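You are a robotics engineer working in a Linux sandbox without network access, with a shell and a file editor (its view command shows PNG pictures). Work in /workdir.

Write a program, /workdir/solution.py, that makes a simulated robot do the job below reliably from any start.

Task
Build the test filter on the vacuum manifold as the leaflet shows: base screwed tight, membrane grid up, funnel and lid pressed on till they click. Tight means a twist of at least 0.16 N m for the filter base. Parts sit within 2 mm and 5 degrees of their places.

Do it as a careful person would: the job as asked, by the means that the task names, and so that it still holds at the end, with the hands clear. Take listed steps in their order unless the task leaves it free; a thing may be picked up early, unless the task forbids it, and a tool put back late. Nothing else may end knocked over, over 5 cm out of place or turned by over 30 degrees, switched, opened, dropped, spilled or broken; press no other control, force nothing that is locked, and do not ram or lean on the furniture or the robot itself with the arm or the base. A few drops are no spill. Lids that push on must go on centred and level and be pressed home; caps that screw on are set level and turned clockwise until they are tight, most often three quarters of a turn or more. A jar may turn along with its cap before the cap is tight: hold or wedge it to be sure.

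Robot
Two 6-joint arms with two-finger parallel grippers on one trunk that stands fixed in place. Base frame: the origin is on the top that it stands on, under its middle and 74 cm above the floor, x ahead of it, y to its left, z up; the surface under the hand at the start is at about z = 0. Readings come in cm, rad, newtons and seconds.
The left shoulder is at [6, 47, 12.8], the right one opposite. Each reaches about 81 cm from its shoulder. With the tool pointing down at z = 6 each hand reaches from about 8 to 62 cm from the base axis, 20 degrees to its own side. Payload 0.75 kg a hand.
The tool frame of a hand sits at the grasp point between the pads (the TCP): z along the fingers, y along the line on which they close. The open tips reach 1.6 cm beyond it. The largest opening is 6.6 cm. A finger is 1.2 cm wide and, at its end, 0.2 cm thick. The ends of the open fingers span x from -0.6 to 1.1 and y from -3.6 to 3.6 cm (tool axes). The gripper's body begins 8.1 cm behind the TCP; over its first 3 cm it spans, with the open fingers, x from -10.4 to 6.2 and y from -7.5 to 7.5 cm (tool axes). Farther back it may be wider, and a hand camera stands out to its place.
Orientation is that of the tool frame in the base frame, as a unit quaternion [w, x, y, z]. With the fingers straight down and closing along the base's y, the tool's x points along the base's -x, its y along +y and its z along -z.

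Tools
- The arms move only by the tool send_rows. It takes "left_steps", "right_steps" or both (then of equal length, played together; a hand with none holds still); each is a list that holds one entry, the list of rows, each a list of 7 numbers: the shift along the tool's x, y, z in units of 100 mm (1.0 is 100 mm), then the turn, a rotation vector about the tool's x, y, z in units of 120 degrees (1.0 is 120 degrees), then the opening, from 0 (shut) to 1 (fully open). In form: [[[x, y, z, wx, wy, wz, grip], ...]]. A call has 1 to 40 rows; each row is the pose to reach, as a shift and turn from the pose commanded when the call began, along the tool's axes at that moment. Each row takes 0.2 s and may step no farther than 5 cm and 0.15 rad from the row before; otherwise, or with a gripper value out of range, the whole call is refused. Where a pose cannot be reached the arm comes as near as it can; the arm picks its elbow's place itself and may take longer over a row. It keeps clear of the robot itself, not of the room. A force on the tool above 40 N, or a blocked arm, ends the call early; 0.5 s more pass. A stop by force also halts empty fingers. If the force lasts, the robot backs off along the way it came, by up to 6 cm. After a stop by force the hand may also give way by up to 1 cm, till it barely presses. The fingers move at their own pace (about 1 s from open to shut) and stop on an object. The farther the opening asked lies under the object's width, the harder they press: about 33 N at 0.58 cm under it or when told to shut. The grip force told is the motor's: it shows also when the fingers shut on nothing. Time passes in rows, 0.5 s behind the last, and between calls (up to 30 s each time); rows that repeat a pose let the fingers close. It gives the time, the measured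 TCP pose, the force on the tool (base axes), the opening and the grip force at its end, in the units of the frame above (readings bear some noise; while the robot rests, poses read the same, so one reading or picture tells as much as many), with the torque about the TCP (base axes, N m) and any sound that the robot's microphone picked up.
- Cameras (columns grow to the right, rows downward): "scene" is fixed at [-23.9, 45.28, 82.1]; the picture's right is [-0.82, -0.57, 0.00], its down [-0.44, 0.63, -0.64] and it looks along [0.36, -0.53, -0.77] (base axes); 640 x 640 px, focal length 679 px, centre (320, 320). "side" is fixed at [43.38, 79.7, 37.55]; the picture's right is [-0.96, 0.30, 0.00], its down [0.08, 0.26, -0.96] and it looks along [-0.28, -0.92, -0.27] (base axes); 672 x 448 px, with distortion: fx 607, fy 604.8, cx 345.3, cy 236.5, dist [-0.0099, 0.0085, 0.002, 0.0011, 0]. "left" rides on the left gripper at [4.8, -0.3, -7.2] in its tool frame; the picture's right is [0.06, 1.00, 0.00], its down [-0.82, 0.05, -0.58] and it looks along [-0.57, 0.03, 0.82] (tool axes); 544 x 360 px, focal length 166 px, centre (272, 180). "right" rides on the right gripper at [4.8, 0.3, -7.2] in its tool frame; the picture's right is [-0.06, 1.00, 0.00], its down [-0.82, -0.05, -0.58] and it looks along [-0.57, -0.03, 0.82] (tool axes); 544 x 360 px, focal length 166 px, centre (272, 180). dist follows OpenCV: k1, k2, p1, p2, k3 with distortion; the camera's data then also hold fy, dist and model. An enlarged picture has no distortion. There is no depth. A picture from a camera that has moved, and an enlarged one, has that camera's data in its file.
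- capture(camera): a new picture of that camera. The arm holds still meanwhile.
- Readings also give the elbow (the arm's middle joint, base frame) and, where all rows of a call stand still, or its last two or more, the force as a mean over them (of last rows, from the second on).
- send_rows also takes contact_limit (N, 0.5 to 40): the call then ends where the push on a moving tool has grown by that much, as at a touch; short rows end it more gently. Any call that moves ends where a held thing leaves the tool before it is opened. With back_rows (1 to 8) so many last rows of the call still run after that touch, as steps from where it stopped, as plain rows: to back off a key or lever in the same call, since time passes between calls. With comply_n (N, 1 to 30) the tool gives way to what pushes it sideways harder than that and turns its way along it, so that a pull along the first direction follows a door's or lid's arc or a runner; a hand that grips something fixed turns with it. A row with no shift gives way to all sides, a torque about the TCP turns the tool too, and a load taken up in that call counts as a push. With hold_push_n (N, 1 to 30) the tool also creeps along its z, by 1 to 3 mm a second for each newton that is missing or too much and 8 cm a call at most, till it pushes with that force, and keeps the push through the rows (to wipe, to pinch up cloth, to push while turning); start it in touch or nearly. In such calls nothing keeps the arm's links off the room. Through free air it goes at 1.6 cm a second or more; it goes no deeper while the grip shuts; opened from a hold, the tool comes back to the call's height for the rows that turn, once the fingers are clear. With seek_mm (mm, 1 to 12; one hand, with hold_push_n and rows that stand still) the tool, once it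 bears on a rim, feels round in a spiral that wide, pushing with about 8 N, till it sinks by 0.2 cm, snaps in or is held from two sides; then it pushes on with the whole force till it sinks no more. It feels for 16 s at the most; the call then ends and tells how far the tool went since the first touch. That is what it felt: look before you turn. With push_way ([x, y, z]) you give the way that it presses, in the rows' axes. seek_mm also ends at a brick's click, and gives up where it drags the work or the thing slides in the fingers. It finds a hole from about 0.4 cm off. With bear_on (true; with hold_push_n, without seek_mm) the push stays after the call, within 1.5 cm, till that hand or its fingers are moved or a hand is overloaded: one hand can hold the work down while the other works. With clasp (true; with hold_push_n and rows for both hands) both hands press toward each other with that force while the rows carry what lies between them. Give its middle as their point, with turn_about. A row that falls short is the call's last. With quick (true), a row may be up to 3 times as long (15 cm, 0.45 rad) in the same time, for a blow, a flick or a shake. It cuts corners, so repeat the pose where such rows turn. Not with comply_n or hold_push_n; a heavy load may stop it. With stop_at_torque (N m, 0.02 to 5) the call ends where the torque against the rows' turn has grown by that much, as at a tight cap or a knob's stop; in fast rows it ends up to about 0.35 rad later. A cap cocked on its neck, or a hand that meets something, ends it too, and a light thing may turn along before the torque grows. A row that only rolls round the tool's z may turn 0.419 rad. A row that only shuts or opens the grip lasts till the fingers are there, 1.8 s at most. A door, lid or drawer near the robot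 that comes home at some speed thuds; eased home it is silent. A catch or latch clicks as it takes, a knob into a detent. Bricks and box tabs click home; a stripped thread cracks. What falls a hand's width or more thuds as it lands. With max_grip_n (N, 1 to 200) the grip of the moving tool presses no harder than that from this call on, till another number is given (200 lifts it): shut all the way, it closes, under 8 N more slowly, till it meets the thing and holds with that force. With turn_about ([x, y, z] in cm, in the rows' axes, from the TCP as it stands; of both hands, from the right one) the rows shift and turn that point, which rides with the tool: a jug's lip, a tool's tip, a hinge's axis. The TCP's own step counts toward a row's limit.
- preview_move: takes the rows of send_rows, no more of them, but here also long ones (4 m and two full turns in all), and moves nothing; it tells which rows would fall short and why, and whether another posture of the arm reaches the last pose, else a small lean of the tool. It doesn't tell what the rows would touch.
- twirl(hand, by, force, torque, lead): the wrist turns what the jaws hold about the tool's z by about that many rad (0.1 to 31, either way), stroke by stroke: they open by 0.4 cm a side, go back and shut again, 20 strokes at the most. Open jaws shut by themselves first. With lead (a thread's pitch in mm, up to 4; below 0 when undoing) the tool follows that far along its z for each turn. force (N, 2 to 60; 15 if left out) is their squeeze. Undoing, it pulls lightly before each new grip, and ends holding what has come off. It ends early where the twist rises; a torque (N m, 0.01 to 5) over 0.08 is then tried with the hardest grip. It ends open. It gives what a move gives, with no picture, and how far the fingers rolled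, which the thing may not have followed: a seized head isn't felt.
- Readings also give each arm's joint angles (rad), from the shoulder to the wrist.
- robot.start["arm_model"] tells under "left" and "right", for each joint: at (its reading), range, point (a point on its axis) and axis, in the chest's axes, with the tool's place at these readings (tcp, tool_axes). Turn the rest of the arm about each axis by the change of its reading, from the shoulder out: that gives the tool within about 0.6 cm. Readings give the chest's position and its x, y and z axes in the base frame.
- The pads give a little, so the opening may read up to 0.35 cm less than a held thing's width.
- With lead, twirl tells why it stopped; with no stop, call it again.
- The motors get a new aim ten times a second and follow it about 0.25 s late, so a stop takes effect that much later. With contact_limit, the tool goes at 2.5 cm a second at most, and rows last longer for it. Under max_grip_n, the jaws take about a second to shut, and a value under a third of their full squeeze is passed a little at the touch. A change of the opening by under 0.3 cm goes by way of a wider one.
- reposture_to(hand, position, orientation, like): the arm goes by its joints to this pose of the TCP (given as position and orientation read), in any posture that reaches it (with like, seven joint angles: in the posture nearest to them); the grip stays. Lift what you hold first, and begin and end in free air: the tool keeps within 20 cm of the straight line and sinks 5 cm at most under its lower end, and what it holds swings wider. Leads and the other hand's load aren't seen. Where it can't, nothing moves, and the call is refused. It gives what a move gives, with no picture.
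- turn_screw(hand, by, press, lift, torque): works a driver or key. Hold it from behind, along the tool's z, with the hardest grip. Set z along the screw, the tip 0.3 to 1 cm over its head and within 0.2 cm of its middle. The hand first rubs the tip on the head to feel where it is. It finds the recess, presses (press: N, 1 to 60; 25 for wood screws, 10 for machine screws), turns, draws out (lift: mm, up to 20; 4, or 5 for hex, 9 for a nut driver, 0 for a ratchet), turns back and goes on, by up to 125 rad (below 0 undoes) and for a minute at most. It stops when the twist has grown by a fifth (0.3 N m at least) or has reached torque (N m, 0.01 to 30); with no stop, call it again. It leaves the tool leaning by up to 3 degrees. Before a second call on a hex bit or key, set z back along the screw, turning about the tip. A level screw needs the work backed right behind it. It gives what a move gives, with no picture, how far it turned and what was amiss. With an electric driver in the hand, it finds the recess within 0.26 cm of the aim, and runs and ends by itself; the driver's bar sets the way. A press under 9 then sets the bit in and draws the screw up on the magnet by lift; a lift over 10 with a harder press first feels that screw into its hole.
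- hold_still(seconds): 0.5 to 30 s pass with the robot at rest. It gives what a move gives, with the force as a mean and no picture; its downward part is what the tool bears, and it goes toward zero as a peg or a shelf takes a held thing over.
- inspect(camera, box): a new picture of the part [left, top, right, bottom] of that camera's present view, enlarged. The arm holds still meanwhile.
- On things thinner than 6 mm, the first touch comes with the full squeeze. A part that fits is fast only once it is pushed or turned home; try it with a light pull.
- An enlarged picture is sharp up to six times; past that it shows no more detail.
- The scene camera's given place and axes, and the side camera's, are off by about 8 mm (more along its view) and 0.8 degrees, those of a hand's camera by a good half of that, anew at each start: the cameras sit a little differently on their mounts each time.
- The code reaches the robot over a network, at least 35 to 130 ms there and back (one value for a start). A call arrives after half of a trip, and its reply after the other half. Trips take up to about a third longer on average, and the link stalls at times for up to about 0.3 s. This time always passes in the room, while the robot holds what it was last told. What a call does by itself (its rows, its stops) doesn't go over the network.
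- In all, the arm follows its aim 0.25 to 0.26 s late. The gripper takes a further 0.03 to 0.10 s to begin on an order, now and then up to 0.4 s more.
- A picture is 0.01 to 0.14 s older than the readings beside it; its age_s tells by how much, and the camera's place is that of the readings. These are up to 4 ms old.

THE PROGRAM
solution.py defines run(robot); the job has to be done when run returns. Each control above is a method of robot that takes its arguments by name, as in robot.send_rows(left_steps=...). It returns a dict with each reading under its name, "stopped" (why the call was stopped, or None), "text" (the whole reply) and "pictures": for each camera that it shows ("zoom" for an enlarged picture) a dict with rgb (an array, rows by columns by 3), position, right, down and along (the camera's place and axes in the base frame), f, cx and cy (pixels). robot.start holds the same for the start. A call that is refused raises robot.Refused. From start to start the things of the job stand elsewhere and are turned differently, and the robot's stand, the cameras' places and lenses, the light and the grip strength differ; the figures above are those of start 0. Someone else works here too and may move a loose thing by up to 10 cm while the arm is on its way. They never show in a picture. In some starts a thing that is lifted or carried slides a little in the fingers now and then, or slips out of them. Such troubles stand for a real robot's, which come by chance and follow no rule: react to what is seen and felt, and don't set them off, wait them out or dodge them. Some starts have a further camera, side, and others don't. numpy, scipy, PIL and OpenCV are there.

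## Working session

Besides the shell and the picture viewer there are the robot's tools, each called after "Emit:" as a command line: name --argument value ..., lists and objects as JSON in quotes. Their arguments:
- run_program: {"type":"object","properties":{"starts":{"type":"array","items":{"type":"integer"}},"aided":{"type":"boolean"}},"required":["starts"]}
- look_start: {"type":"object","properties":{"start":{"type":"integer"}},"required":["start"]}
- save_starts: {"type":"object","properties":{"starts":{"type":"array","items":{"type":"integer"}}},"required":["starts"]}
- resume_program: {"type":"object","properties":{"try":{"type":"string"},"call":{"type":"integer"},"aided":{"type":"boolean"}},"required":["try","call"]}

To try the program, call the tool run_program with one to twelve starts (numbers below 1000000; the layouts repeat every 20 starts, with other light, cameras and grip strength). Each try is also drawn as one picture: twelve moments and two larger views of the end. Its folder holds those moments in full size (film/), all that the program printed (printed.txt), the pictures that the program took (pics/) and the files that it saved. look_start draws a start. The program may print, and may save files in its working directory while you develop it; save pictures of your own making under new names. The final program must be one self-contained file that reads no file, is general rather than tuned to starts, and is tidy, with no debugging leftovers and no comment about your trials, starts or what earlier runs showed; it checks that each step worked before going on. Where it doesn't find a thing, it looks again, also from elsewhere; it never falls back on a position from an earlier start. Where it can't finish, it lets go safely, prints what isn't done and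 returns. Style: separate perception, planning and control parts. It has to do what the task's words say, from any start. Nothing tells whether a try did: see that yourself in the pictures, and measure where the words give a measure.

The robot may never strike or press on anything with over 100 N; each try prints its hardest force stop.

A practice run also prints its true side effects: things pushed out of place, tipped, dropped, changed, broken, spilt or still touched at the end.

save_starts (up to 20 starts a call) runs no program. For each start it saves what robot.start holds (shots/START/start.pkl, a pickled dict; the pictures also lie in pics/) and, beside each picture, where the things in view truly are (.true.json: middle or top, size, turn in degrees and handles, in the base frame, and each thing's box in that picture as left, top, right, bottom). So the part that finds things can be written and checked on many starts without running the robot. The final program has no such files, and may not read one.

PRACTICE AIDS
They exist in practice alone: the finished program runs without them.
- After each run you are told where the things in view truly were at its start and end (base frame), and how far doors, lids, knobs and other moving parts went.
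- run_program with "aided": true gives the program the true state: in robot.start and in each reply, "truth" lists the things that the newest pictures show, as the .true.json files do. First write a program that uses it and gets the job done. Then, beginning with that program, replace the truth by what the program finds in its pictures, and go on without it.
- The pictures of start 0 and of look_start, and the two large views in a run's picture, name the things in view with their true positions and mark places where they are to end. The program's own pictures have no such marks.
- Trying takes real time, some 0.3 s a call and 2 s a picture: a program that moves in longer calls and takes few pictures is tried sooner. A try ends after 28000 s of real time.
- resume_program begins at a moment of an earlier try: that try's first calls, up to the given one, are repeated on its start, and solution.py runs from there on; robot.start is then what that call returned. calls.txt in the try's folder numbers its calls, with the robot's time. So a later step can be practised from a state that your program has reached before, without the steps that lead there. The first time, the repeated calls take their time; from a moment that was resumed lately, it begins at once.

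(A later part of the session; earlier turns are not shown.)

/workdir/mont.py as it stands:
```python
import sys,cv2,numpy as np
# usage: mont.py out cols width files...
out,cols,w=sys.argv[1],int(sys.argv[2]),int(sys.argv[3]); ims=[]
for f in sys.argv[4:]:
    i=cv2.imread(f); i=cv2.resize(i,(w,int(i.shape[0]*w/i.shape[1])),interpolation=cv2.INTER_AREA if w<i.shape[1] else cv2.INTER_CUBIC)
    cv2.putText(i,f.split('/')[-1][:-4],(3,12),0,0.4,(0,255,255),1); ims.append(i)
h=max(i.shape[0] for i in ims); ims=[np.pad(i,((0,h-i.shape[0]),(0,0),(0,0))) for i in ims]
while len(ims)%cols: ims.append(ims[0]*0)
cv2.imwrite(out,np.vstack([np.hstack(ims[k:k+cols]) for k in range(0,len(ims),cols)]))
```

```bash
cd /workdir; for s in 0 3 14 10 5 6 8 9 11; do echo == $s; grep -aE "CALL twirl|PLACED" runs/018_start$s/log.txt | sed -e "s/{'hand.*2.0)}//; s/the twist at the wrist rose to the//; s/fingers rolled//" | cut -c1-120 | head -8; done
```

```text
== 0
[85] CALL twirl   [': 4.503', 'strokes: 4'] [17.61, -4.38, 10.22] [-0.1, -0.2, 1.2] [-0.22, 0.16, -0.02] 6.61
[119] CALL twirl   [': 6.685', 'strokes: 4'] [17.55, -4.7, 10.61] [1.7, 5.4, 1.9] [-0.24, 0.02, 0.04] 6.58
[154] CALL twirl   [': 4.573', 'strokes: 4'] [17.59, -4.41, 10.3] [-1.3, -4.2, 0.5] [0.07, -0.06, 0.01] 6.58
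[187] CALL twirl  STOP  torque asked for [': 2.67', 'strokes: 4'] [17.77, -4.24, 9.51] [-0.5, -0.5, 0.6] [-0.09, -0.03, 
[201] PLACED [ 0.05 -0.02  0.12] [ 0.  -0.5] snaps 0 T[18.0, -5.0] z7.5 tilt0 yaw106.0
== 3
[227] CALL twirl   [': 4.416', 'strokes: 5'] [18.33, 5.61, 8.64] [-0.3, 2.2, -1.0] [-0.26, -0.03, 0.01] 6.6
[263] CALL twirl   [': 5.637', 'strokes: 5'] [18.64, 5.65, 7.99] [1.3, -2.9, 4.0] [0.25, 0.12, 0.04] 6.6
[298] CALL twirl  STOP the force on the tool changed by as much as was asked; the commanded pose is now the measured one
[331] CALL twirl  STOP  torque asked for [': 0.07', 'strokes: 2'] [18.62, 5.77, 8.44] [1.3, 0.1, 0.2] [0.06, 0.1, 0.02] 
[345] PLACED [ 0.06 -0.02  0.14] [ 0.  -0.7] snaps 0 T[18.0, 5.0] z7.5 tilt0 yaw-45.0
== 14
[73] CALL twirl   [': 4.119', 'strokes: 4'] [18.51, -5.34, 11.34] [0.4, 1.4, 0.9] [-0.02, -0.07, 0.05] 6.61
[105] CALL twirl   [': 6.685', 'strokes: 4'] [18.71, -5.32, 11.33] [2.0, 7.5, 1.3] [-0.18, 0.12, 0.02] 6.59
[137] CALL twirl   [': 6.126', 'strokes: 4'] [18.64, -5.29, 10.65] [1.3, 6.9, 0.3] [-0.11, 0.13, -0.01] 6.57
[170] CALL twirl  STOP  torque asked for [': 1.902', 'strokes: 3'] [18.42, -4.89, 11.5] [1.1, 4.4, 0.9] [-0.21, -0.01, -
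[184] PLACED [0.02 0.01 0.16] [-0.1 -0.3] snaps 0 T[18.0, -5.0] z7.5 tilt0 yaw-150.0
[279] PLACED [0.03 0.05 0.21] [-0.7  3.3] snaps 0 T[18.0, -5.0] z10.7 tilt0 yaw-30.0
[340] PLACED [-0.04  0.03  0.09] [0.2 0.6] snaps 0 T[17.9, -5.1] z11.1 tilt0 yaw-22.0
[499] PLACED [0.03 0.08 0.35] [ 0.2 -0.5] snaps 1 T[18.0, -5.0] z10.7 tilt0 yaw-179.0
== 10
[96] CALL twirl  STOP the arm has no room for the strokes [': 1.414', 'strokes: 4'] [18.31, -4.88, 9.19] [-1.4, -0.2, 2.
[130] CALL twirl   [': 3.089', 'strokes: 5'] [18.58, -5.08, 9.55] [-0.2, -1.0, 2.0] [0.03, 0.08, -0.05] 6.6
[164] CALL twirl  STOP the arm has no room for the strokes [': 1.169', 'strokes: 4'] [18.32, -4.9, 9.86] [-2.0, -1.0, 0.
[198] CALL twirl   [': 2.566', 'strokes: 5'] [18.56, -5.02, 8.34] [-0.6, -1.1, 0.9] [0.2, -0.01, 0.01] 6.59
[233] CALL twirl  STOP the arm has no room for the strokes [': 2.164', 'strokes: 4'] [18.32, -4.87, 8.83] [-0.5, 4.4, 3.
[280] CALL twirl   [': 3.84', 'strokes: 4'] [18.52, -5.07, 8.46] [-1.2, -1.7, 1.0] [0.21, 0.01, 0.0] 6.59
[314] CALL twirl   [': 1.99', 'strokes: 5'] [18.41, -5.05, 9.09] [-1.2, -3.1, 1.4] [0.11, 0.04, 0.02] 6.62
[350] CALL twirl  STOP  torque asked for [': 2.234', 'strokes: 3'] [18.37, -5.2, 9.22] [-1.3, -5.2, -2.1] [0.27, 0.02, -
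== 5
[152] CALL twirl   [': 6.091', 'strokes: 5'] [17.71, 5.08, 9.34] [1.0, -4.0, 3.4] [0.28, -0.02, -0.02] 6.61
[187] CALL twirl   [': 6.702', 'strokes: 5'] [17.76, 5.07, 9.5] [2.1, -4.0, 3.0] [0.26, 0.0, 0.0] 6.61
[221] CALL twirl  STOP  torque asked for [': 6.039', 'strokes: 4'] [17.58, 5.17, 9.55] [-0.7, 1.8, -0.6] [-0.17, -0.11, 
[235] PLACED [ 0.05 -0.03  0.21] [ 0.1 -0.1] snaps 0 T[18.0, 5.0] z7.5 tilt0 yaw132.0
== 6
[76] CALL twirl   [': 2.897', 'strokes: 4'] [18.4, -5.35, 9.65] [2.4, 8.5, 0.8] [-0.22, 0.16, 0.03] 6.61
[108] CALL twirl   [': 4.346', 'strokes: 4'] [18.7, -5.16, 8.82] [-0.5, 0.7, 2.4] [-0.2, 0.0, 0.02] 6.58
[148] CALL twirl   [': 6.004', 'strokes: 4'] [18.4, -5.38, 9.07] [2.4, 8.0, 0.6] [-0.21, 0.16, 0.01] 6.63
[180] CALL twirl   [': 2.234', 'strokes: 5'] [18.63, -5.03, 7.28] [-0.5, -4.1, 2.2] [0.07, 0.0, -0.02] 6.58
[214] CALL twirl  STOP the force on the tool changed by as much as was asked; the commanded pose is now the measured one
[246] CALL twirl  STOP  torque asked for [': 0.0', 'strokes: 2'] [18.29, -5.12, 10.07] [1.1, 4.5, 1.4] [-0.26, 0.04, -0.
[260] PLACED [ 0.04 -0.03  0.14] [-0.  -0.3] snaps 0 T[18.0, -5.0] z7.5 tilt0 yaw95.0
== 8
[73] CALL twirl   [': 5.812', 'strokes: 4'] [18.73, -5.08, 10.36] [-1.1, -0.8, 0.7] [0.21, 0.06, 0.0] 6.61
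[106] CALL twirl   [': 7.697', 'strokes: 4'] [18.76, -5.17, 10.02] [-3.0, -8.3, -1.7] [0.26, -0.01, 0.02] 6.61
[145] CALL twirl  STOP  torque asked for [': 5.411', 'strokes: 4'] [18.36, -4.92, 10.06] [-1.5, -2.2, -1.1] [0.13, 0.01,
[159] PLACED [ 0.04 -0.01  0.13] [-0.  -0.5] snaps 0 T[18.0, -5.0] z7.5 tilt0 yaw-160.0
== 9
[100] CALL twirl   [': 2.234', 'strokes: 5'] [18.09, -4.15, 9.21] [-1.7, -2.5, 0.8] [0.23, 0.0, 0.01] 6.58
[140] CALL twirl   [': 6.161', 'strokes: 5'] [18.04, -4.15, 9.97] [-2.0, -1.6, 1.9] [-0.16, 0.1, -0.05] 6.57
[183] CALL twirl   [': 7.802', 'strokes: 5'] [17.92, -4.29, 9.39] [-0.3, 0.8, 0.5] [-0.08, 0.07, 0.03] 6.59
[216] CALL twirl  STOP  torque asked for [': 2.845', 'strokes: 5'] [18.18, -3.74, 10.39] [-0.9, -3.8, -1.9] [0.2, 0.03, 
[230] PLACED [ 0.03 -0.    0.15] [-0.  -0.4] snaps 0 T[18.0, -5.0] z7.5 tilt0 yaw-156.0
== 11
[154] CALL twirl   [': 7.016', 'strokes: 5'] [16.91, 3.7, 9.6] [0.6, -0.1, 1.9] [0.1, -0.01, -0.02] 6.59
[188] CALL twirl   [': 10.14', 'strokes: 5'] [16.77, 3.75, 10.22] [0.1, -1.2, 3.0] [0.23, 0.0, -0.02] 6.6
[222] CALL twirl  STOP  torque asked for [': 1.833', 'strokes: 3'] [17.21, 3.89, 10.94] [-0.5, 1.9, -1.6] [-0.2, 0.01, 0
[236] PLACED [0.08 0.01 0.17] [ 0.1 -0.4] snaps 0 T[18.0, 5.0] z7.5 tilt0 yaw-142.0
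[299] PLACED [0.02 0.03 0.18] [-0.5  3.7] snaps 0 T[18.0, 5.0] z10.7 tilt0 yaw-43.0
[414] PLACED [-0.02 -0.01  0.1 ] [0.  0.4] snaps 0 T[18.0, 4.9] z11.1 tilt0 yaw8.0
[489] PLACED [0.07 0.03 0.35] [ 0.5 -0.4] snaps 1 T[18.0, 5.0] z10.7 tilt0 yaw-131.0
[528] PLACED [0.1  0.04 0.21] [ 0.6 -0.5] snaps 1 T[18.0, 5.0] z10.7 tilt0 yaw-131.0
```

```bash
cd /workdir; for s in 0 5 6 10 8 9 3 14 11; do echo == $s; grep -a "_disc_" runs/018_start$s/log.txt | cut -c1-150 | head -9; done
```

```text
== 0
[209]    f043_disc_pick_up sup 0.95 n 70 pos [31.22 22.45 -0.1 ] d [ 0.07  0.15 -0.1 ] tilt [1.1 1.4] T[31.2, 22.0] z0.0 tilt0 yaw89.0
[211]    f044_disc_aim sup 0.88 n 65 pos [31.26 22.41 -0.07] d [ 0.04 -0.04  0.03] tilt [1.6 1.5] T[31.2, 22.0] z0.0 tilt0 yaw89.0
[214]    f045_disc_aim sup 0.85 n 63 pos [31.22 22.4  -0.05] d [-0.03 -0.01  0.02] tilt [1.8 1.6] T[31.2, 22.0] z0.0 tilt0 yaw89.0
[220]    f046_disc_aim sup 0.92 n 68 pos [31.28 22.36 -0.02] d [ 0.06 -0.05  0.03] tilt [1.4 1.4] T[31.2, 22.0] z0.0 tilt0 yaw89.0
[227]    f047_disc_aim sup 0.92 n 68 pos [31.28 22.36 -0.01] d [-0.01  0.01  0.  ] tilt [1.1 1.3] T[31.2, 22.0] z0.0 tilt0 yaw89.0
[232]    f048_disc_measure_hold sup 0.84 n 46 pos [31.27 22.3   1.65] d [ 0.02 -0.1  -0.05] tilt [1.6 1.2] T[31.1, 22.0] z1.7 tilt1 yaw89.0
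[235]    f049_disc_measure_hold sup 0.93 n 51 pos [8.58 8.79 3.97] d [-0.07 -0.2   0.01] tilt [-1.3 -2. ] T[8.2, 8.5] z3.9 tilt3 yaw32.0
[258]    f050_disc_pick_up sup 0.99 n 73 pos [6.95 9.41 0.  ] d [-0.05 -0.09  0.  ] tilt [0.2 0.7] T[7.6, 8.5] z0.0 tilt0 yaw31.0
[260]    f051_disc_aim sup 0.93 n 69 pos [ 7.04  9.35 -0.02] d [ 0.09 -0.06 -0.02] tilt [0.6 0.7] T[7.6, 8.5] z0.0 tilt0 yaw31.0
== 5
[241]    f043_disc_pick_up sup 0.88 n 65 pos [0.93 8.84 0.2 ] d [-0.12  0.19  0.2 ] tilt [0.3 0.9] T[1.5, 8.7] z0.0 tilt0 yaw-96.0
[243]    f044_disc_aim sup 0.93 n 69 pos [1.2  8.85 0.31] d [0.28 0.02 0.11] tilt [0.2 1.4] T[1.5, 8.7] z0.0 tilt0 yaw-96.0
[249]    f045_disc_aim sup 0.91 n 67 pos [1.23 8.79 0.37] d [ 0.03 -0.07  0.07] tilt [0.  1.8] T[1.5, 8.7] z0.0 tilt0 yaw-96.0
[253]    f046_disc_aim sup 0.96 n 71 pos [1.26 8.86 0.4 ] d [0.03 0.07 0.03] tilt [-0.4  2.2] T[1.5, 8.7] z0.0 tilt0 yaw-96.0
[259]    f047_disc_measure_hold sup 0.93 n 50 pos [1.2  8.9  2.25] d [-0.04 -0.06  0.05] tilt [0.2 2.2] T[1.4, 8.7] z1.8 tilt1 yaw-96.0
[263]    f049_disc_measure_hold sup 0.80 n 43 pos [17.42  5.31 15.79] d [ 0.   -0.01 -0.01] tilt [-4.  2.] T[17.7, 5.2] z15.3 tilt2 yaw-27.0
[274]    f051_disc_measure_hold sup 0.85 n 47 pos [17.77  5.07 12.45] d [-0.03  0.01  0.02] tilt [-1.5  1.3] T[18.1, 4.9] z12.1 tilt0 yaw-27.0
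[278]    f053_disc_measure_hold sup 0.93 n 50 pos [17.71  5.08 11.69] d [-0.02 -0.01 -0.01] tilt [-2.   1.4] T[18.0, 4.9] z11.3 tilt0 yaw-28.0
[291]    f055_disc_measure_hold sup 0.81 n 43 pos [17.68  5.08 11.33] d [-0.04 -0.01  0.04] tilt [-1.8  1.6] T[18.0, 4.9] z10.9 tilt1 yaw-28.0
== 6
[266]    f053_disc_pick_up sup 1.00 n 74 pos [ 7.91  9.74 -0.17] d [ 0.01  0.04 -0.17] tilt [-2. -1.] T[7.4, 10.0] z0.0 tilt0 yaw-177.0
[281]    f054_disc_pick_up sup 1.00 n 74 pos [ 7.83  9.76 -0.14] d [ 0.11 -0.1  -0.14] tilt [-1.8 -1.3] T[7.4, 10.0] z0.0 tilt0 yaw-177.0
[283]    f055_disc_aim sup 0.97 n 72 pos [ 7.75  9.79 -0.09] d [-0.08  0.03  0.04] tilt [-1.9 -1.8] T[7.4, 10.0] z0.0 tilt0 yaw-177.0
[291]    f056_disc_aim sup 0.96 n 71 pos [ 7.68  9.81 -0.07] d [-0.07  0.02  0.03] tilt [-1.7 -2.2] T[7.4, 10.0] z0.0 tilt0 yaw-177.0
[296]    f057_disc_aim sup 0.92 n 68 pos [ 7.66  9.86 -0.07] d [-0.02  0.05 -0.01] tilt [-1. -2.] T[7.4, 10.0] z0.0 tilt0 yaw-177.0
[300]    f058_disc_measure_hold sup 0.91 n 49 pos [7.47 9.9  1.42] d [-0.15  0.1  -0.  ] tilt [-1.6 -2.6] T[7.2, 10.0] z1.5 tilt0 yaw-177.0
[304]    f060_disc_measure_hold sup 0.70 n 38 pos [18.18 -5.06 13.64] d [-0.01 -0.01  0.03] tilt [-1.5 -1.6] T[17.8, -4.8] z13.7 tilt1 yaw125.0
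[312]    f062_disc_measure_hold sup 0.83 n 45 pos [18.41 -5.26 12.16] d [-0.04  0.04  0.03] tilt [-1.1 -2.3] T[18.0, -5.1] z12.2 tilt1 yaw125.0
[318]    f064_disc_measure_hold sup 0.69 n 37 pos [18.25 -5.22 11.32] d [-0.18 -0.    0.15] tilt [-1.2 -2.2] T[18.0, -5.0] z11.2 tilt1 yaw125.0
== 10
[372]    f071_disc_pick_up sup 1.00 n 74 pos [33.45 18.78  0.14] d [ 0.05 -0.02  0.14] tilt [-0.5  0.3] T[33.7, 19.5] z0.0 tilt0 yaw-33.0
[374]    f072_disc_aim sup 0.00 n 0 pos [33.45 18.78  0.14] d [0. 0. 0.] tilt [-0.5  0.3] T[29.8, 11.5] z0.0 tilt0 yaw-39.0
[392]    f073_disc_pick_up sup 0.99 n 73 pos [29.26 10.78  0.32] d [0.02 0.09 0.32] tilt [-0.7  0.5] T[29.8, 11.5] z0.0 tilt0 yaw-39.0
[394]    f074_disc_aim sup 0.95 n 70 pos [29.36 10.91  0.32] d [0.1  0.13 0.  ] tilt [-1.3  0.6] T[29.8, 11.5] z0.0 tilt0 yaw-39.0
[399]    f075_disc_aim sup 0.92 n 68 pos [29.37 10.95  0.34] d [0.01 0.04 0.02] tilt [-1.6  0.4] T[29.8, 11.5] z0.0 tilt0 yaw-39.0
[403]    f076_disc_aim sup 0.89 n 66 pos [29.41 11.02  0.32] d [ 0.05  0.06 -0.02] tilt [-1.8  0.5] T[29.8, 11.5] z0.0 tilt0 yaw-39.0
[409]    f077_disc_measure_hold sup 0.88 n 49 pos [29.27 11.05  2.2 ] d [-0.12 -0.06  0.04] tilt [-1.4  0. ] T[29.6, 11.5] z1.9 tilt0 yaw-39.0
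[412]    f078_disc_measure_hold sup 0.96 n 54 pos [9.82 8.45 4.45] d [-0.15  0.05 -0.05] tilt [-2.4 -1.4] T[10.5, 8.9] z3.9 tilt2 yaw-82.0
[436]    f079_disc_pick_up sup 1.00 n 74 pos [10.7   9.41 -0.19] d [-0.05 -0.09 -0.19] tilt [-1.  -1.7] T[10.1, 9.6] z0.0 tilt0 yaw-82.0
== 8
[165]    f035_disc_pick_up sup 0.45 n 33 pos [  7.72 -10.41  -0.12] d [-0.03  0.14 -0.12] tilt [0.1 0.6] T[7.1, -10.0] z0.0 tilt0 yaw51.0
[167]    f036_disc_aim sup 0.00 n 0 pos [  7.72 -10.41  -0.12] d [0. 0. 0.] tilt [0.1 0.6] T[4.1, -18.7] z0.0 tilt0 yaw50.0
[184]    f037_disc_pick_up sup 0.46 n 34 pos [  4.85 -19.05  -0.13] d [-0.1   0.05 -0.13] tilt [0.2 0.6] T[4.1, -18.7] z0.0 tilt0 yaw50.0
[186]    f038_disc_aim sup 0.86 n 64 pos [  4.65 -18.97  -0.59] d [-0.2   0.09 -0.46] tilt [-0.4 -0.2] T[4.1, -18.7] z0.0 tilt0 yaw50.0
[195]    f039_disc_aim sup 0.78 n 58 pos [  4.58 -18.94  -0.57] d [-0.07  0.03  0.02] tilt [-0.3 -1.1] T[4.1, -18.7] z0.0 tilt0 yaw50.0
[198]    f040_disc_aim sup 0.84 n 62 pos [  4.63 -18.97  -0.53] d [ 0.04 -0.03  0.04] tilt [-0.5 -1.5] T[4.1, -18.7] z0.0 tilt0 yaw50.0
[204]    f041_disc_aim sup 0.86 n 64 pos [  4.56 -18.96  -0.44] d [-0.06  0.01  0.09] tilt [-0.9 -1.8] T[4.1, -18.7] z0.0 tilt0 yaw50.0
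[206]    f042_disc_aim sup 0.89 n 66 pos [  4.56 -18.96  -0.44] d [-0.   -0.    0.01] tilt [-1.  -1.9] T[4.1, -18.7] z0.0 tilt0 yaw50.0
[212]    f043_disc_measure_hold sup 0.91 n 50 pos [  4.48 -19.     1.29] d [-0.07  0.04 -0.06] tilt [-1.3 -2.1] T[4.0, -18.8] z1.8 tilt1 yaw50.0
== 9
[236]    f047_disc_pick_up sup 1.00 n 74 pos [ 9.32 -4.48 -0.19] d [ 0.06 -0.02 -0.19] tilt [ 0.8 -1.3] T[9.4, -5.5] z0.0 tilt0 yaw-36.0
[238]    f048_disc_aim sup 0.96 n 71 pos [ 9.1  -4.59 -0.25] d [-0.22 -0.11 -0.06] tilt [ 1.1 -1.5] T[9.4, -5.5] z0.0 tilt0 yaw-36.0
[243]    f049_disc_aim sup 0.95 n 70 pos [ 9.04 -4.62 -0.2 ] d [-0.06 -0.03  0.05] tilt [ 1.3 -1.7] T[9.4, -5.5] z0.0 tilt0 yaw-36.0
[247]    f050_disc_aim sup 0.88 n 65 pos [ 9.02 -4.64 -0.19] d [-0.02 -0.02  0.01] tilt [ 1.6 -2.2] T[9.4, -5.5] z0.0 tilt0 yaw-36.0
[253]    f051_disc_measure_hold sup 0.62 n 34 pos [ 8.99 -4.73  1.58] d [ 0.04 -0.02  0.04] tilt [ 0.8 -2.1] T[9.4, -5.7] z1.7 tilt1 yaw-35.0
[256]    f052_disc_measure_hold sup 0.94 n 51 pos [ 26.15 -21.87   4.28] d [ 0.09 -0.13 -0.15] tilt [ 2.2 -0.6] T[26.1, -22.3] z4.2 tilt3 yaw12.0
[277]    f053_disc_pick_up sup 0.97 n 72 pos [ 26.47 -22.78  -0.16] d [-0.03 -0.03 -0.16] tilt [-0.7 -1.6] T[26.0, -23.2] z0.0 tilt0 yaw13.0
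[279]    f054_disc_aim sup 1.00 n 74 pos [ 26.25 -22.73  -0.18] d [-0.22  0.05 -0.02] tilt [-0.8 -2.1] T[26.0, -23.2] z0.0 tilt0 yaw13.0
[287]    f055_disc_aim sup 0.96 n 71 pos [ 26.17 -22.75  -0.15] d [-0.08 -0.01  0.03] tilt [-0.2 -2.2] T[26.0, -23.2] z0.0 tilt0 yaw13.0
== 3
[351]    f058_disc_pick_up sup 0.93 n 69 pos [31.03 12.69 -0.26] d [ 0.08 -0.01 -0.26] tilt [2.4 1.4] T[30.8, 11.8] z0.0 tilt0 yaw0.0
[353]    f059_disc_aim sup 0.91 n 67 pos [31.16 12.64 -0.24] d [ 0.13 -0.06  0.01] tilt [2.9 1.1] T[30.8, 11.8] z0.0 tilt0 yaw0.0
[363]    f060_disc_aim sup 0.86 n 64 pos [31.19 12.6  -0.23] d [ 0.02 -0.03  0.01] tilt [3.1 0.9] T[30.8, 11.8] z0.0 tilt0 yaw0.0
[371]    f061_disc_aim sup 0.89 n 66 pos [31.21 12.6  -0.19] d [ 0.03 -0.    0.03] tilt [2.8 0.8] T[30.8, 11.8] z0.0 tilt0 yaw0.0
[377]    f062_disc_measure_hold sup 0.89 n 49 pos [31.29 12.66  1.59] d [ 0.02  0.04 -0.07] tilt [3.5 0.8] T[30.9, 11.9] z1.8 tilt1 yaw0.0
[381]    f064_disc_measure_hold sup 0.74 n 39 pos [18.44  5.36 15.73] d [-0.01 -0.03  0.03] tilt [ 0.1 -2.5] T[17.9, 4.7] z15.9 tilt4 yaw53.0
[394]    f066_disc_measure_hold sup 0.77 n 41 pos [18.51  5.6  11.85] d [-0.01  0.    0.05] tilt [ 2.2 -0.8] T[18.0, 4.9] z12.1 tilt1 yaw53.0
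[406]    f068_disc_measure_hold sup 0.76 n 42 pos [18.56  5.63 10.86] d [-0.   -0.03  0.02] tilt [ 2.1 -0.4] T[18.1, 4.9] z11.2 tilt0 yaw53.0
[415]    f070_disc_measure_hold sup 0.74 n 39 pos [18.53  5.59 10.69] d [-0.    0.01  0.08] tilt [ 1.9 -0.1] T[18.0, 4.8] z10.9 tilt1 yaw53.0
== 14
[190]    f042_disc_pick_up sup 0.86 n 64 pos [11.19  6.4  -0.04] d [ 0.07  0.08 -0.04] tilt [-1.1 -2. ] T[10.3, 6.3] z0.0 tilt0 yaw103.0
[192]    f043_disc_aim sup 0.85 n 63 pos [10.85  6.52  0.11] d [-0.35  0.12  0.15] tilt [-1.  -2.4] T[10.3, 6.3] z0.0 tilt0 yaw103.0
[197]    f044_disc_aim sup 0.82 n 61 pos [10.83  6.56  0.24] d [-0.02  0.04  0.13] tilt [-1.  -2.8] T[10.3, 6.3] z0.0 tilt0 yaw103.0
[201]    f045_disc_aim sup 0.84 n 62 pos [10.73  6.58  0.3 ] d [-0.09  0.02  0.06] tilt [-1.1 -3.5] T[10.3, 6.3] z0.0 tilt0 yaw103.0
[216]    f046_disc_aim sup 0.86 n 64 pos [10.75  6.58  0.31] d [ 0.02 -0.    0.01] tilt [-1.  -3.4] T[10.3, 6.3] z0.0 tilt0 yaw103.0
[222]    f047_disc_aim sup 0.88 n 65 pos [10.75  6.58  0.33] d [-0.   -0.    0.01] tilt [-1.1 -3.5] T[10.3, 6.3] z0.0 tilt0 yaw103.0
[227]    f048_disc_measure_hold sup 0.91 n 51 pos [10.84  6.69  2.08] d [ 0.14  0.17 -0.01] tilt [-1.3 -2.8] T[10.4, 6.4] z1.8 tilt1 yaw103.0
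[231]    f050_disc_measure_hold sup 0.73 n 40 pos [18.02 -5.23 15.18] d [-0.11 -0.02  0.06] tilt [ 0.5 -2.9] T[17.4, -5.2] z15.0 tilt2 yaw-28.0
[244]    f052_disc_measure_hold sup 0.89 n 48 pos [18.54 -5.11 12.3 ] d [-0.03 -0.    0.04] tilt [-1.7 -3.1] T[18.0, -5.1] z12.1 tilt0 yaw-28.0
== 11
[242]    f043_disc_pick_up sup 0.99 n 73 pos [ 0.93 23.95  0.01] d [ 0.08 -0.05  0.01] tilt [-0.9  1.9] T[2.9, 24.9] z0.0 tilt0 yaw-144.0
[244]    f044_disc_aim sup 0.93 n 69 pos [ 1.28 24.01  0.02] d [0.35 0.07 0.01] tilt [-1.   2.4] T[2.9, 24.9] z0.0 tilt0 yaw-144.0
[249]    f045_disc_aim sup 0.95 n 70 pos [ 1.38 24.02  0.08] d [0.1  0.   0.05] tilt [-1.7  2.7] T[2.9, 24.9] z0.0 tilt0 yaw-144.0
[253]    f046_disc_aim sup 0.91 n 67 pos [ 1.55 24.01  0.02] d [ 0.16 -0.01 -0.06] tilt [-2.7  2.4] T[2.9, 24.9] z0.0 tilt0 yaw-144.0
[259]    f047_disc_measure_hold sup 0.95 n 54 pos [ 1.63 23.96  1.78] d [ 0.03 -0.06 -0.  ] tilt [-2.5  2.4] T[3.0, 24.8] z1.8 tilt0 yaw-144.0
[263]    f049_disc_measure_hold sup 0.70 n 39 pos [16.62  4.03 15.25] d [-0.02 -0.02  0.07] tilt [-4.8  1.9] T[17.7, 5.0] z15.0 tilt1 yaw-43.0
[275]    f051_disc_measure_hold sup 0.75 n 41 pos [16.88  3.9  12.36] d [-0.07 -0.01  0.  ] tilt [-3.6  1.2] T[18.0, 4.9] z12.1 tilt0 yaw-43.0
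[279]    f053_disc_measure_hold sup 0.80 n 44 pos [16.91  3.94 11.56] d [-0.02 -0.01 -0.01] tilt [-3.9  1.1] T[18.0, 4.9] z11.3 tilt0 yaw-43.0
[284]    f055_disc_measure_hold sup 0.78 n 43 pos [16.89  3.98 11.15] d [-0.05 -0.02  0.06] tilt [-3.2  1.6] T[18.0, 5.0] z10.8 tilt1 yaw-43.0
```

```bash
cd /workdir; cat t_circ.py; for s in 10 8 9; do grep -a -A2 "_disc_measure_hold" runs/018_start$s/log.txt | grep -a "disc" | cut -c1-150 | tail -n +2| head -6; done; ls runs/018_start0/*disc* | head -40 | grep jpg | tr '\n' ' '
```

```text
import sys,pickle,cv2,numpy as np,core as C
def load(f):
    d=pickle.load(open(f,'rb')); v=C.View(d['pic'],d['bench'],d['camera']); h=v.rgb.shape[:2]
    d['hid']=np.zeros(h,np.float32) if d['hidden'] is None else np.unpackbits(d['hidden'])[:h[0]*h[1]].reshape(h).astype(np.float32)
    return v,d
def show(v,pose,circles,out,k=3,stretch=True):
    g=v.rgb[:,:,::-1].astype(np.float32)
    if stretch:
        lo,hi=np.percentile(g[g.mean(2)>50],[1,99]); g=np.clip((g-lo)/(hi-lo)*235+10,0,255)
    img=cv2.resize(g.astype(np.uint8),None,fx=k,fy=k,interpolation=cv2.INTER_CUBIC)
    cols=[(0,0,255),(0,255,0),(255,0,0),(0,255,255),(255,0,255),(255,255,0),(0,128,255),(255,255,255)]
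    for i,(r,z) in enumerate(circles):
        a=np.linspace(0,2*np.pi,40,endpoint=False)+i*.02
        for u in v.project(C.apply(pose,np.c_[r*np.cos(a),r*np.sin(a),z+0*a])):
            cv2.circle(img,tuple(int(x) for x in np.round(((u+.5)*k-.5)*16)),28,cols[i%8],-1,cv2.LINE_AA,4)
        cv2.putText(img,f'{r} {z}',(5,25+25*i),0,.8,cols[i%8],2)
    cv2.imwrite(out,img)
if __name__=='__main__':
    v,d=load(sys.argv[1]); show(v,d['pose'],eval(sys.argv[2]),'tmp/m.jpg')
def ov(v,P,rims,f,crop=150):
    img=cv2.resize(v.rgb[:,:,::-1],None,fx=2,fy=2,interpolation=cv2.INTER_CUBIC)
    for c in C.rim_contours(rims,C.apply(C.inverse(P),v.camera[:3,3])):
        for u in v.project(C.apply(P,c.points)): cv2.circle(img,tuple(int(x) for x in np.round(((u+.5)*2-.5)*16)),24,(0,0,255),-1,cv2.LINE_AA,4)
    cv2.imwrite(f,img[:,crop:-crop])
[412]    f078_disc_measure_hold sup 0.96 n 54 pos [9.82 8.45 4.45] d [-0.15  0.05 -0.05] tilt [-2.4 -1.4] T[10.5, 8.9] z3.9 tilt2 yaw-82.0
[515]    f088_disc_measure_hold sup 0.83 n 45 pos [10.7   9.46  1.43] d [0.15 0.16 0.11] tilt [-0.9 -2.4] T[10.2, 9.6] z1.6 tilt1 yaw-82.0
[519]    f090_disc_measure_hold sup 0.29 n 16 pos [17.79 -4.85 14.38] d [-0.2   0.01 -0.14] tilt [ 0.1 -1.8] T[17.6, -4.8] z14.6 tilt2 yaw178.0
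[521]    f091_disc_measure_hold sup 0.29 n 16 pos [17.79 -4.86 14.36] d [-0.23  0.   -0.16] tilt [ 0.  -1.7] T[17.6, -4.8] z14.6 tilt2 yaw178.0
[523]    f092_disc_measure_hold sup 0.29 n 16 pos [17.79 -4.89 14.34] d [-0.2   0.02 -0.15] tilt [-0.  -1.7] T[17.6, -4.8] z14.6 tilt2 yaw178.0
[525]    f093_disc_measure_hold sup 0.29 n 16 pos [17.79 -4.9  14.35] d [-0.2   0.03 -0.13] tilt [-0.  -1.7] T[17.6, -4.8] z14.6 tilt2 yaw178.0
[216]    f045_disc_measure_hold sup 0.35 n 19 pos [18.12 -5.22 14.5 ] d [-0.18 -0.01 -0.15] tilt [-0.2 -1.7] T[17.8, -5.2] z15.1 tilt1 yaw-41.0
[218]    f046_disc_measure_hold sup 0.38 n 21 pos [18.16 -5.19 14.47] d [-0.19 -0.01 -0.16] tilt [-0.2 -1.8] T[17.8, -5.1] z15.1 tilt2 yaw-41.0
[220]    f047_disc_measure_hold sup 0.38 n 21 pos [18.17 -5.18 14.48] d [-0.2  -0.02 -0.15] tilt [-0.1 -1.8] T[17.9, -5.1] z15.1 tilt2 yaw-41.0
[222]    f048_disc_measure_hold sup 0.38 n 21 pos [18.18 -5.16 14.47] d [-0.19 -0.01 -0.16] tilt [-0.1 -1.8] T[17.9, -5.1] z15.1 tilt2 yaw-41.0
[224]    f049_disc_measure_hold sup 0.36 n 20 pos [18.19 -5.11 14.47] d [-0.19  0.03 -0.15] tilt [-0.1 -1.8] T[17.9, -5.1] z15.1 tilt2 yaw-41.0
[226]    f050_disc_measure_hold sup 0.34 n 19 pos [18.2  -5.09 14.47] d [-0.19  0.03 -0.14] tilt [-0.1 -1.8] T[17.9, -5.1] z15.1 tilt2 yaw-41.0
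[256]    f052_disc_measure_hold sup 0.94 n 51 pos [ 26.15 -21.87   4.28] d [ 0.09 -0.13 -0.15] tilt [ 2.2 -0.6] T[26.1, -22.3] z4.2 tilt3 yaw12.0
[303]    f059_disc_measure_hold sup 0.94 n 50 pos [ 26.22 -22.8    1.62] d [ 0.13 -0.07 -0.  ] tilt [-0.1 -2.2] T[26.1, -23.2] z1.8 tilt1 yaw14.0
[307]    f061_disc_measure_hold sup 0.25 n 13 pos [17.54 -4.23 15.16] d [-0.2   0.    0.12] tilt [ 2.2 -3.7] T[17.9, -5.0] z15.2 tilt2 yaw-36.0
[309]    f062_disc_measure_hold sup 0.21 n 11 pos [17.65 -4.2  15.15] d [-0.14 -0.01  0.05] tilt [ 2.4 -3.6] T[17.9, -5.0] z15.2 tilt2 yaw-36.0
[311]    f063_disc_measure_hold sup 0.25 n 13 pos [17.61 -4.18 15.18] d [-0.18 -0.04  0.09] tilt [ 2.1 -3.6] T[17.9, -4.9] z15.2 tilt2 yaw-36.0
[313]    f064_disc_measure_hold sup 0.26 n 13 pos [17.62 -4.12 15.2 ] d [-0.16 -0.01  0.1 ] tilt [ 2.5 -3.7] T[17.9, -4.9] z15.2 tilt2 yaw-36.0
runs/018_start0/f043_disc_pick_up.jpg runs/018_start0/f044_disc_aim.jpg runs/018_start0/f045_disc_aim.jpg runs/018_start0/f046_disc_aim.jpg runs/018_start0/f047_disc_aim.jpg runs/018_start0/f048_disc_measure_hold.jpg runs/018_start0/f049_disc_measure_hold.jpg runs/018_start0/f050_disc_pick_up.jpg runs/018_start0/f051_disc_aim.jpg runs/018_start0/f052_disc_aim.jpg runs/018_start0/f053_disc_aim.jpg runs/018_start0/f054_disc_aim.jpg runs/018_start0/f055_disc_aim.jpg runs/018_start0/f056_disc_aim.jpg runs/018_start0/f057_disc_aim.jpg runs/018_start0/f058_disc_measure_hold.jpg runs/018_start0/f060_disc_measure_hold.jpg runs/018_start0/f062_disc_measure_hold.jpg runs/018_start0/f064_disc_measure_hold.jpg runs/018_start0/f066_disc_measure_hold.jpg 
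```

```bash
cd /workdir/runs; python3 ../mont.py ../tmp/m.jpg 3 640 018_start0/f058*.jpg 018_start0/f064*.jpg 018_start0/f066*.jpg 018_start10/f090*.jpg 018_start8/f045*.jpg 018_start9/f061*.jpg 018_start5/f055*.jpg 018_start6/f064*.jpg 018_start11/f055*.jpg
```

```text
(no output)
```

View /workdir/tmp/m.jpg

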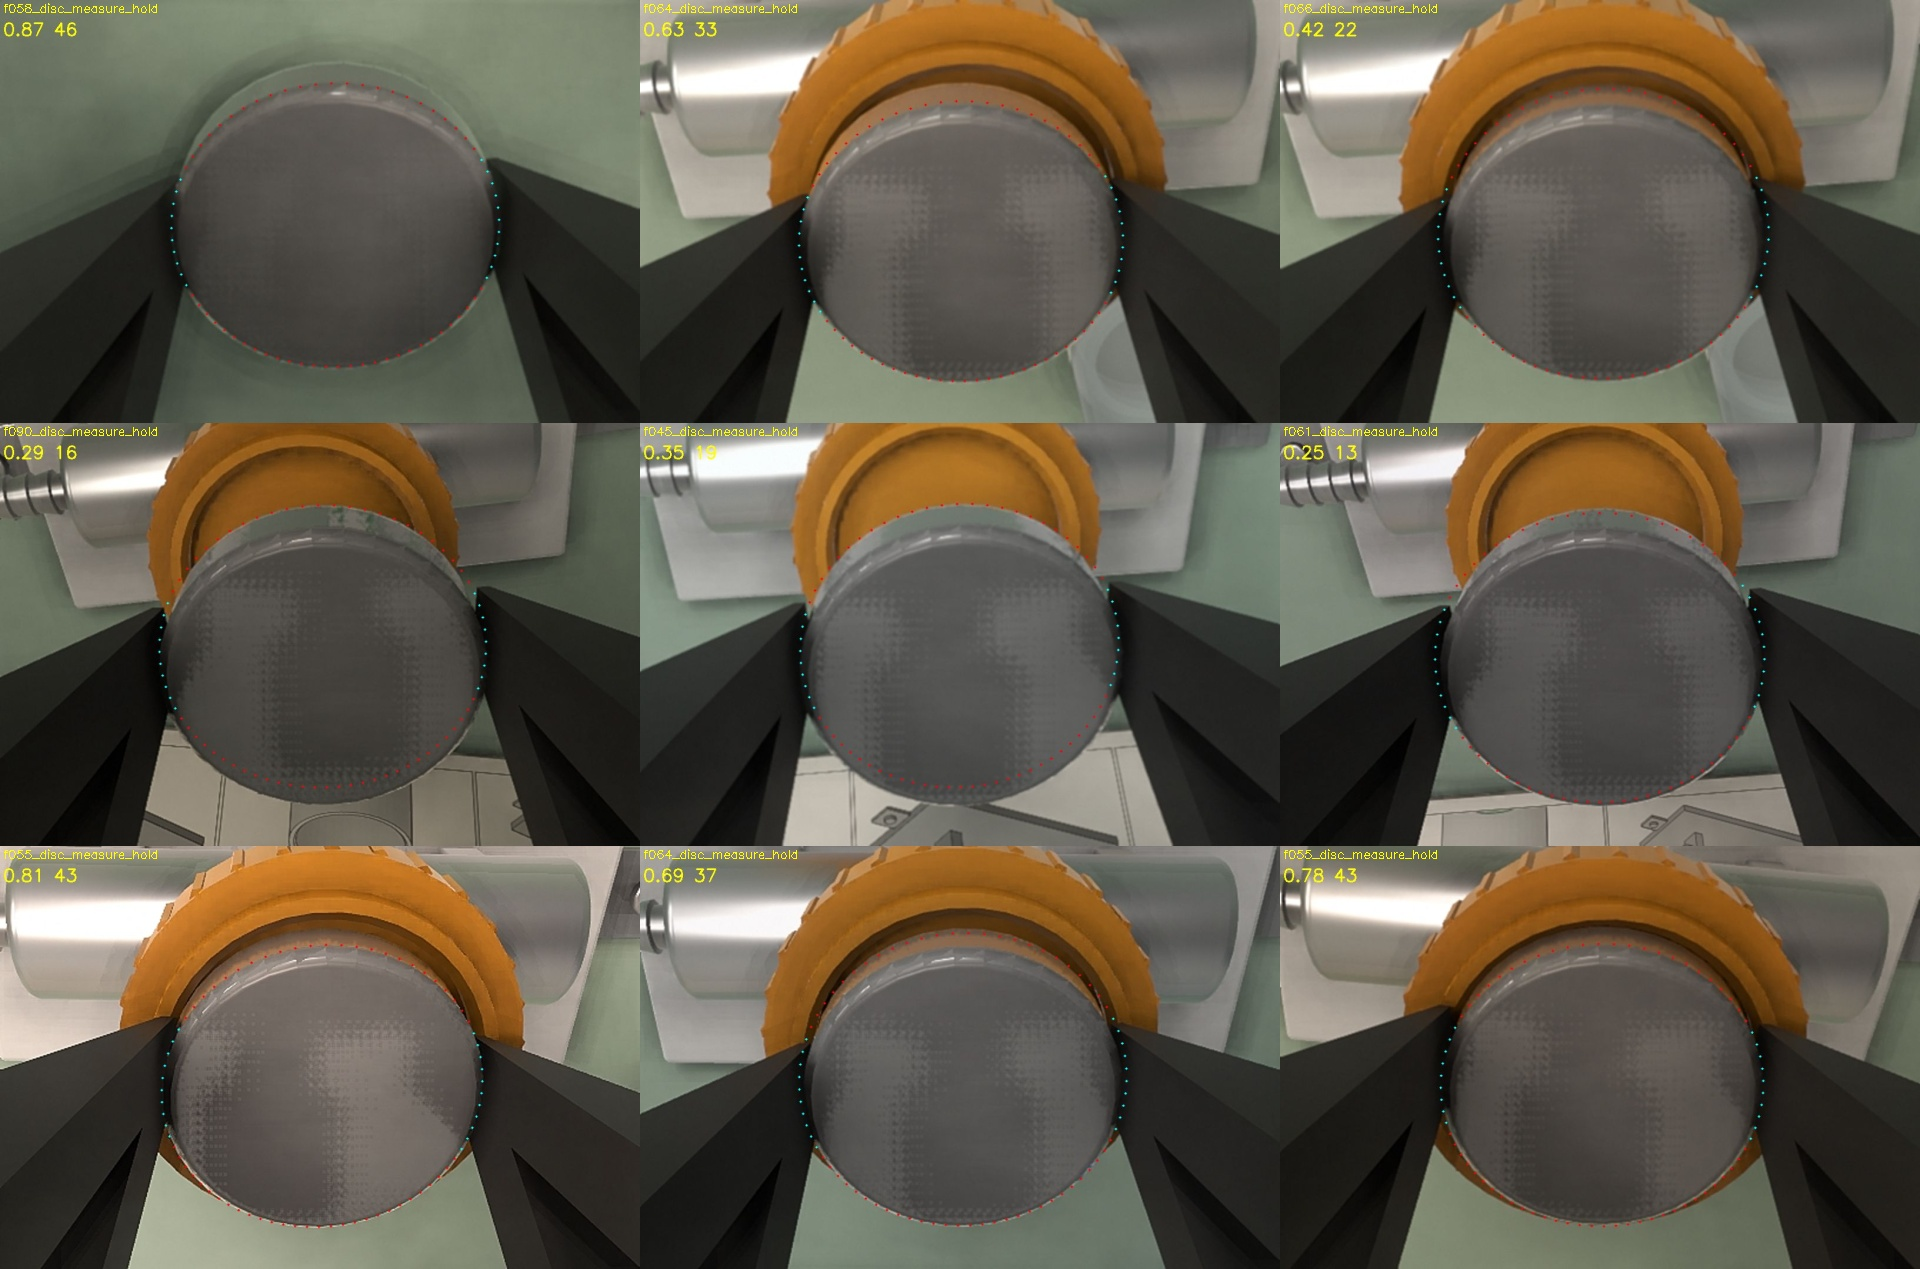

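```bash
cd /workdir; grep -av "  \. " runs/018_start4/log.txt | cut -c1-170 | sed -n 1,48p; echo; for s in 7 2; do grep -av "  \. " runs/018_start$s/log.txt | cut -c1-170 | grep -a -A12 "twirl" | head -16; done
```

```text
[0] prepare
[3]    f001_calibrate_prepare sup 0.96 n 92 pos [21.23 42.18 30.81] d [0.13 0.06 0.75] tilt [-119.6 -134.3] 
[6]    f002_calibrate_prepare sup 1.00 n 96 pos [ 21.3  -43.06  29.85] d [ 0.15 -0.73 -0.16] tilt [ 112.6 -139.4] 
[11]    f003_manifold_prepare sup 1.00 n 144 pos [18.39  5.47 -0.36] d [ 0.19 -0.13 -0.36] tilt [ 1.1 -0.8] 
[11] seen {'base': [20.8, -16.4], 'lid': [16.8, 28.8], 'ring': [6.8, -8.4], 'funnel': [10.0, 13.2], 'disc': [12.8, -34.0]}
[11] seen {'base': [20.8, -16.4], 'lid': [16.8, 28.8], 'ring': [6.8, -8.4], 'funnel': [10.0, 13.6]}
[11] seen {'funnel': [9.4, 12.7]}
[11] ===== filter base T[20.1, -17.1] z0.0 tilt0 yaw-146.0
[12] seen {'base': [20.8, -16.4], 'lid': [16.8, 28.8], 'ring': [6.8, -8.4], 'funnel': [10.0, 13.2], 'disc': [12.8, -34.0]}
[17] over right [ 20.8 -16.4   0. ] yaw 64 lean 0 4 calls
[18] seen {'base': [21.1, -17.7], 'ring': [7.3, -9.9]}
[19]    f004_base_pick_up sup 0.90 n 150 pos [ 21.13 -17.56  -0.01] d [ 0.08  0.09 -0.01] tilt [-1.6 -2.4] T[20.1, -17.1] z0.0 tilt0 yaw-146.0
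[19] grasp
[21]    f005_base_aim sup 0.89 n 150 pos [ 20.91 -17.37  -0.04] d [-0.22  0.2  -0.03] tilt [-1.7 -2.7] T[20.1, -17.1] z0.0 tilt0 yaw-146.0
[23]    settle 2 err mm [0.3 0.8 4.1] deg 0.2
[24]    f006_base_aim sup 0.93 n 158 pos [ 20.84 -17.3   -0.03] d [-0.07  0.07  0.01] tilt [-1.6 -2.7] T[20.1, -17.1] z0.0 tilt0 yaw-146.0
[29]    settle 5 err mm [0.4 0.2 0.5] deg 0.5
[30]    f007_base_aim sup 0.94 n 156 pos [ 20.68 -17.21  -0.02] d [-0.17  0.08  0.01] tilt [-1.5 -2.6] T[20.1, -17.1] z0.0 tilt0 yaw-146.0
[33]    settle 3 err mm [-0.5  0.3  0.4] deg 0.2
[34]    f008_base_aim sup 0.93 n 143 pos [ 20.55 -17.16  -0.04] d [-0.13  0.05 -0.02] tilt [-1.4 -2.4] T[20.1, -17.1] z0.0 tilt0 yaw-146.0
[38]    settle 3 err mm [-0.7 -1.3 -4.3] deg 1.0
[39]    f009_base_measure_hold sup 0.95 n 127 pos [ 20.51 -17.32   1.53] d [ 0.05  0.01 -0.  ] tilt [-2.1 -1.9] T[20.0, -17.2] z1.5 tilt1 yaw-146.0
[39]    hold [-0.14 -0.03  2.69] [ 0.3 -0.2] 5.54
[39] put_down
[41] over right [8.  4.5 0. ] yaw 238 lean 0 2 calls
[42]    f010_base_measure_hold sup 0.27 n 36 pos [8.4  5.42 4.63] d [-0.07  0.11 -0.19] tilt [ 2.2 -1.1] T[8.2, 4.9] z4.6 tilt3 yaw28.0
[42] !!! measure_hold it is not in the fingers as it was
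[42] recover
[43] ===== filter base T[8.2, 4.9] z4.6 tilt3 yaw28.0
[43] put_down
[45] over right [8.  4.5 0. ] yaw 238 lean 0 2 calls
[46]    f011_base_measure_hold sup 0.26 n 35 pos [8.06 4.44 2.71] d [-0.06  0.09 -0.17] tilt [ 0.  -0.4] T[7.9, 4.1] z2.7 tilt3 yaw28.0
[46] !!! measure_hold it is not in the fingers as it was
[46] recover
[47] ===== filter base T[7.9, 4.0] z2.7 tilt3 yaw28.0
[47] put_down
[49] over right [8.  4.5 0. ] yaw 238 lean 0 2 calls
[50]    f012_base_measure_hold sup 0.26 n 35 pos [7.88 4.42 2.62] d [-0.08  0.06 -0.17] tilt [-0.3  0. ] T[7.8, 4.0] z2.6 tilt4 yaw28.0
[50] !!! measure_hold it is not in the fingers as it was
[50] recover
[51] ===== filter base T[7.8, 4.0] z2.6 tilt4 yaw28.0
[51] put_down
[53] over right [8.  4.5 0. ] yaw 238 lean 0 2 calls
[54]    f013_base_measure_hold sup 0.26 n 35 pos [7.9  4.61 2.65] d [-0.09  0.06 -0.13] tilt [ 0.4 -0.1] T[7.8, 4.2] z2.6 tilt4 yaw28.0
[54] !!! measure_hold it is not in the fingers as it was
[54] recover
[55] ===== filter base T[7.8, 4.2] z2.6 tilt4 yaw28.0
[55] put_down

[97] CALL twirl {'hand': 'left', 'by': 14.0, 'force': 15, 'torque': 0.25, 'lead': np.float64(2.0)}  ['fingers rolled: 7.208', 'strokes: 5'] [12.11, 5.63, 8.78] [0.9, -7.1
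[97] release
[107]    settle 9 err mm [-0.6 -0.3 -5.5] deg 0.1
[109]    f025_manifold_measure_seat sup 0.78 n 104 pos [11.94  5.15 -0.04] d [-0.04 -0.   -0.  ] tilt [-0.1  0.5] 
[110]    f026_base_find_on_stack sup 0.34 n 57 pos [12.42  4.86  7.08] d [ 0.41 -0.3  -0.38] tilt [-1.9 -0.3] T[12.0, 5.0] z7.9 tilt0 yaw164.0
[111] seen {'lid': [30.0, -8.4], 'ring': [29.6, 22.4], 'funnel': [28.0, -21.2]}
[114] seen {'lid': [30.0, -8.4], 'ring': [29.6, 22.0], 'funnel': [28.0, -21.2], 'disc': [15.2, 32.8]}
[117] seen {'base': [7.6, -7.6], 'lid': [30.8, -8.0], 'ring': [30.4, 22.4]}
[120] over left [ 7.6 -7.6  0. ] yaw -133 lean 0 2 calls
[121] seen {}
[121] !!! install it is not to be had where it was seen
[121] recover
[128]    settle 6 err mm [ 0.5 -0.5 -3.6] deg 0.3
[81] CALL twirl {'hand': 'left', 'by': 14.0, 'force': 15, 'torque': 0.25, 'lead': np.float64(2.0)}  ['fingers rolled: 4.346', 'strokes: 5'] [12.0, 4.43, 8.91] [0.7, -0.6,
[81] release
[92]    settle 10 err mm [ 0.   0.  -5.3] deg 0.2
[94]    f022_manifold_measure_seat sup 0.76 n 105 pos [12.16  4.4  -0.2 ] d [ 0.1  -0.1  -0.01] tilt [-1.  -1.1] 
[95]    f023_base_find_on_stack sup 0.34 n 57 pos [12.46  4.25  7.01] d [ 0.44 -0.28 -0.29] tilt [-2.9 -1.9] T[12.0, 5.0] z8.0 tilt0 yaw-138.0
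[96] seen {'lid': [22.0, -9.2], 'ring': [8.4, 21.6], 'funnel': [7.2, -12.4], 'disc': [19.6, 6.0]}
[99] seen {'lid': [22.0, -9.2], 'ring': [8.4, 21.6], 'funnel': [7.2, -12.4], 'disc': [19.6, 6.0]}
[102] seen {'lid': [23.2, -8.0], 'ring': [9.2, 22.8], 'disc': [20.8, 7.2]}
[107] seen {}
[112] seen {'ring': [9.6, 22.0]}
[117] seen {'lid': [24.4, -12.0]}
[122] seen {'lid': [23.2, -8.8], 'ring': [9.2, 22.4], 'disc': [20.8, 6.0]}
[127] seen {'lid': [24.8, -11.6], 'funnel': [10.4, -15.2]}
```

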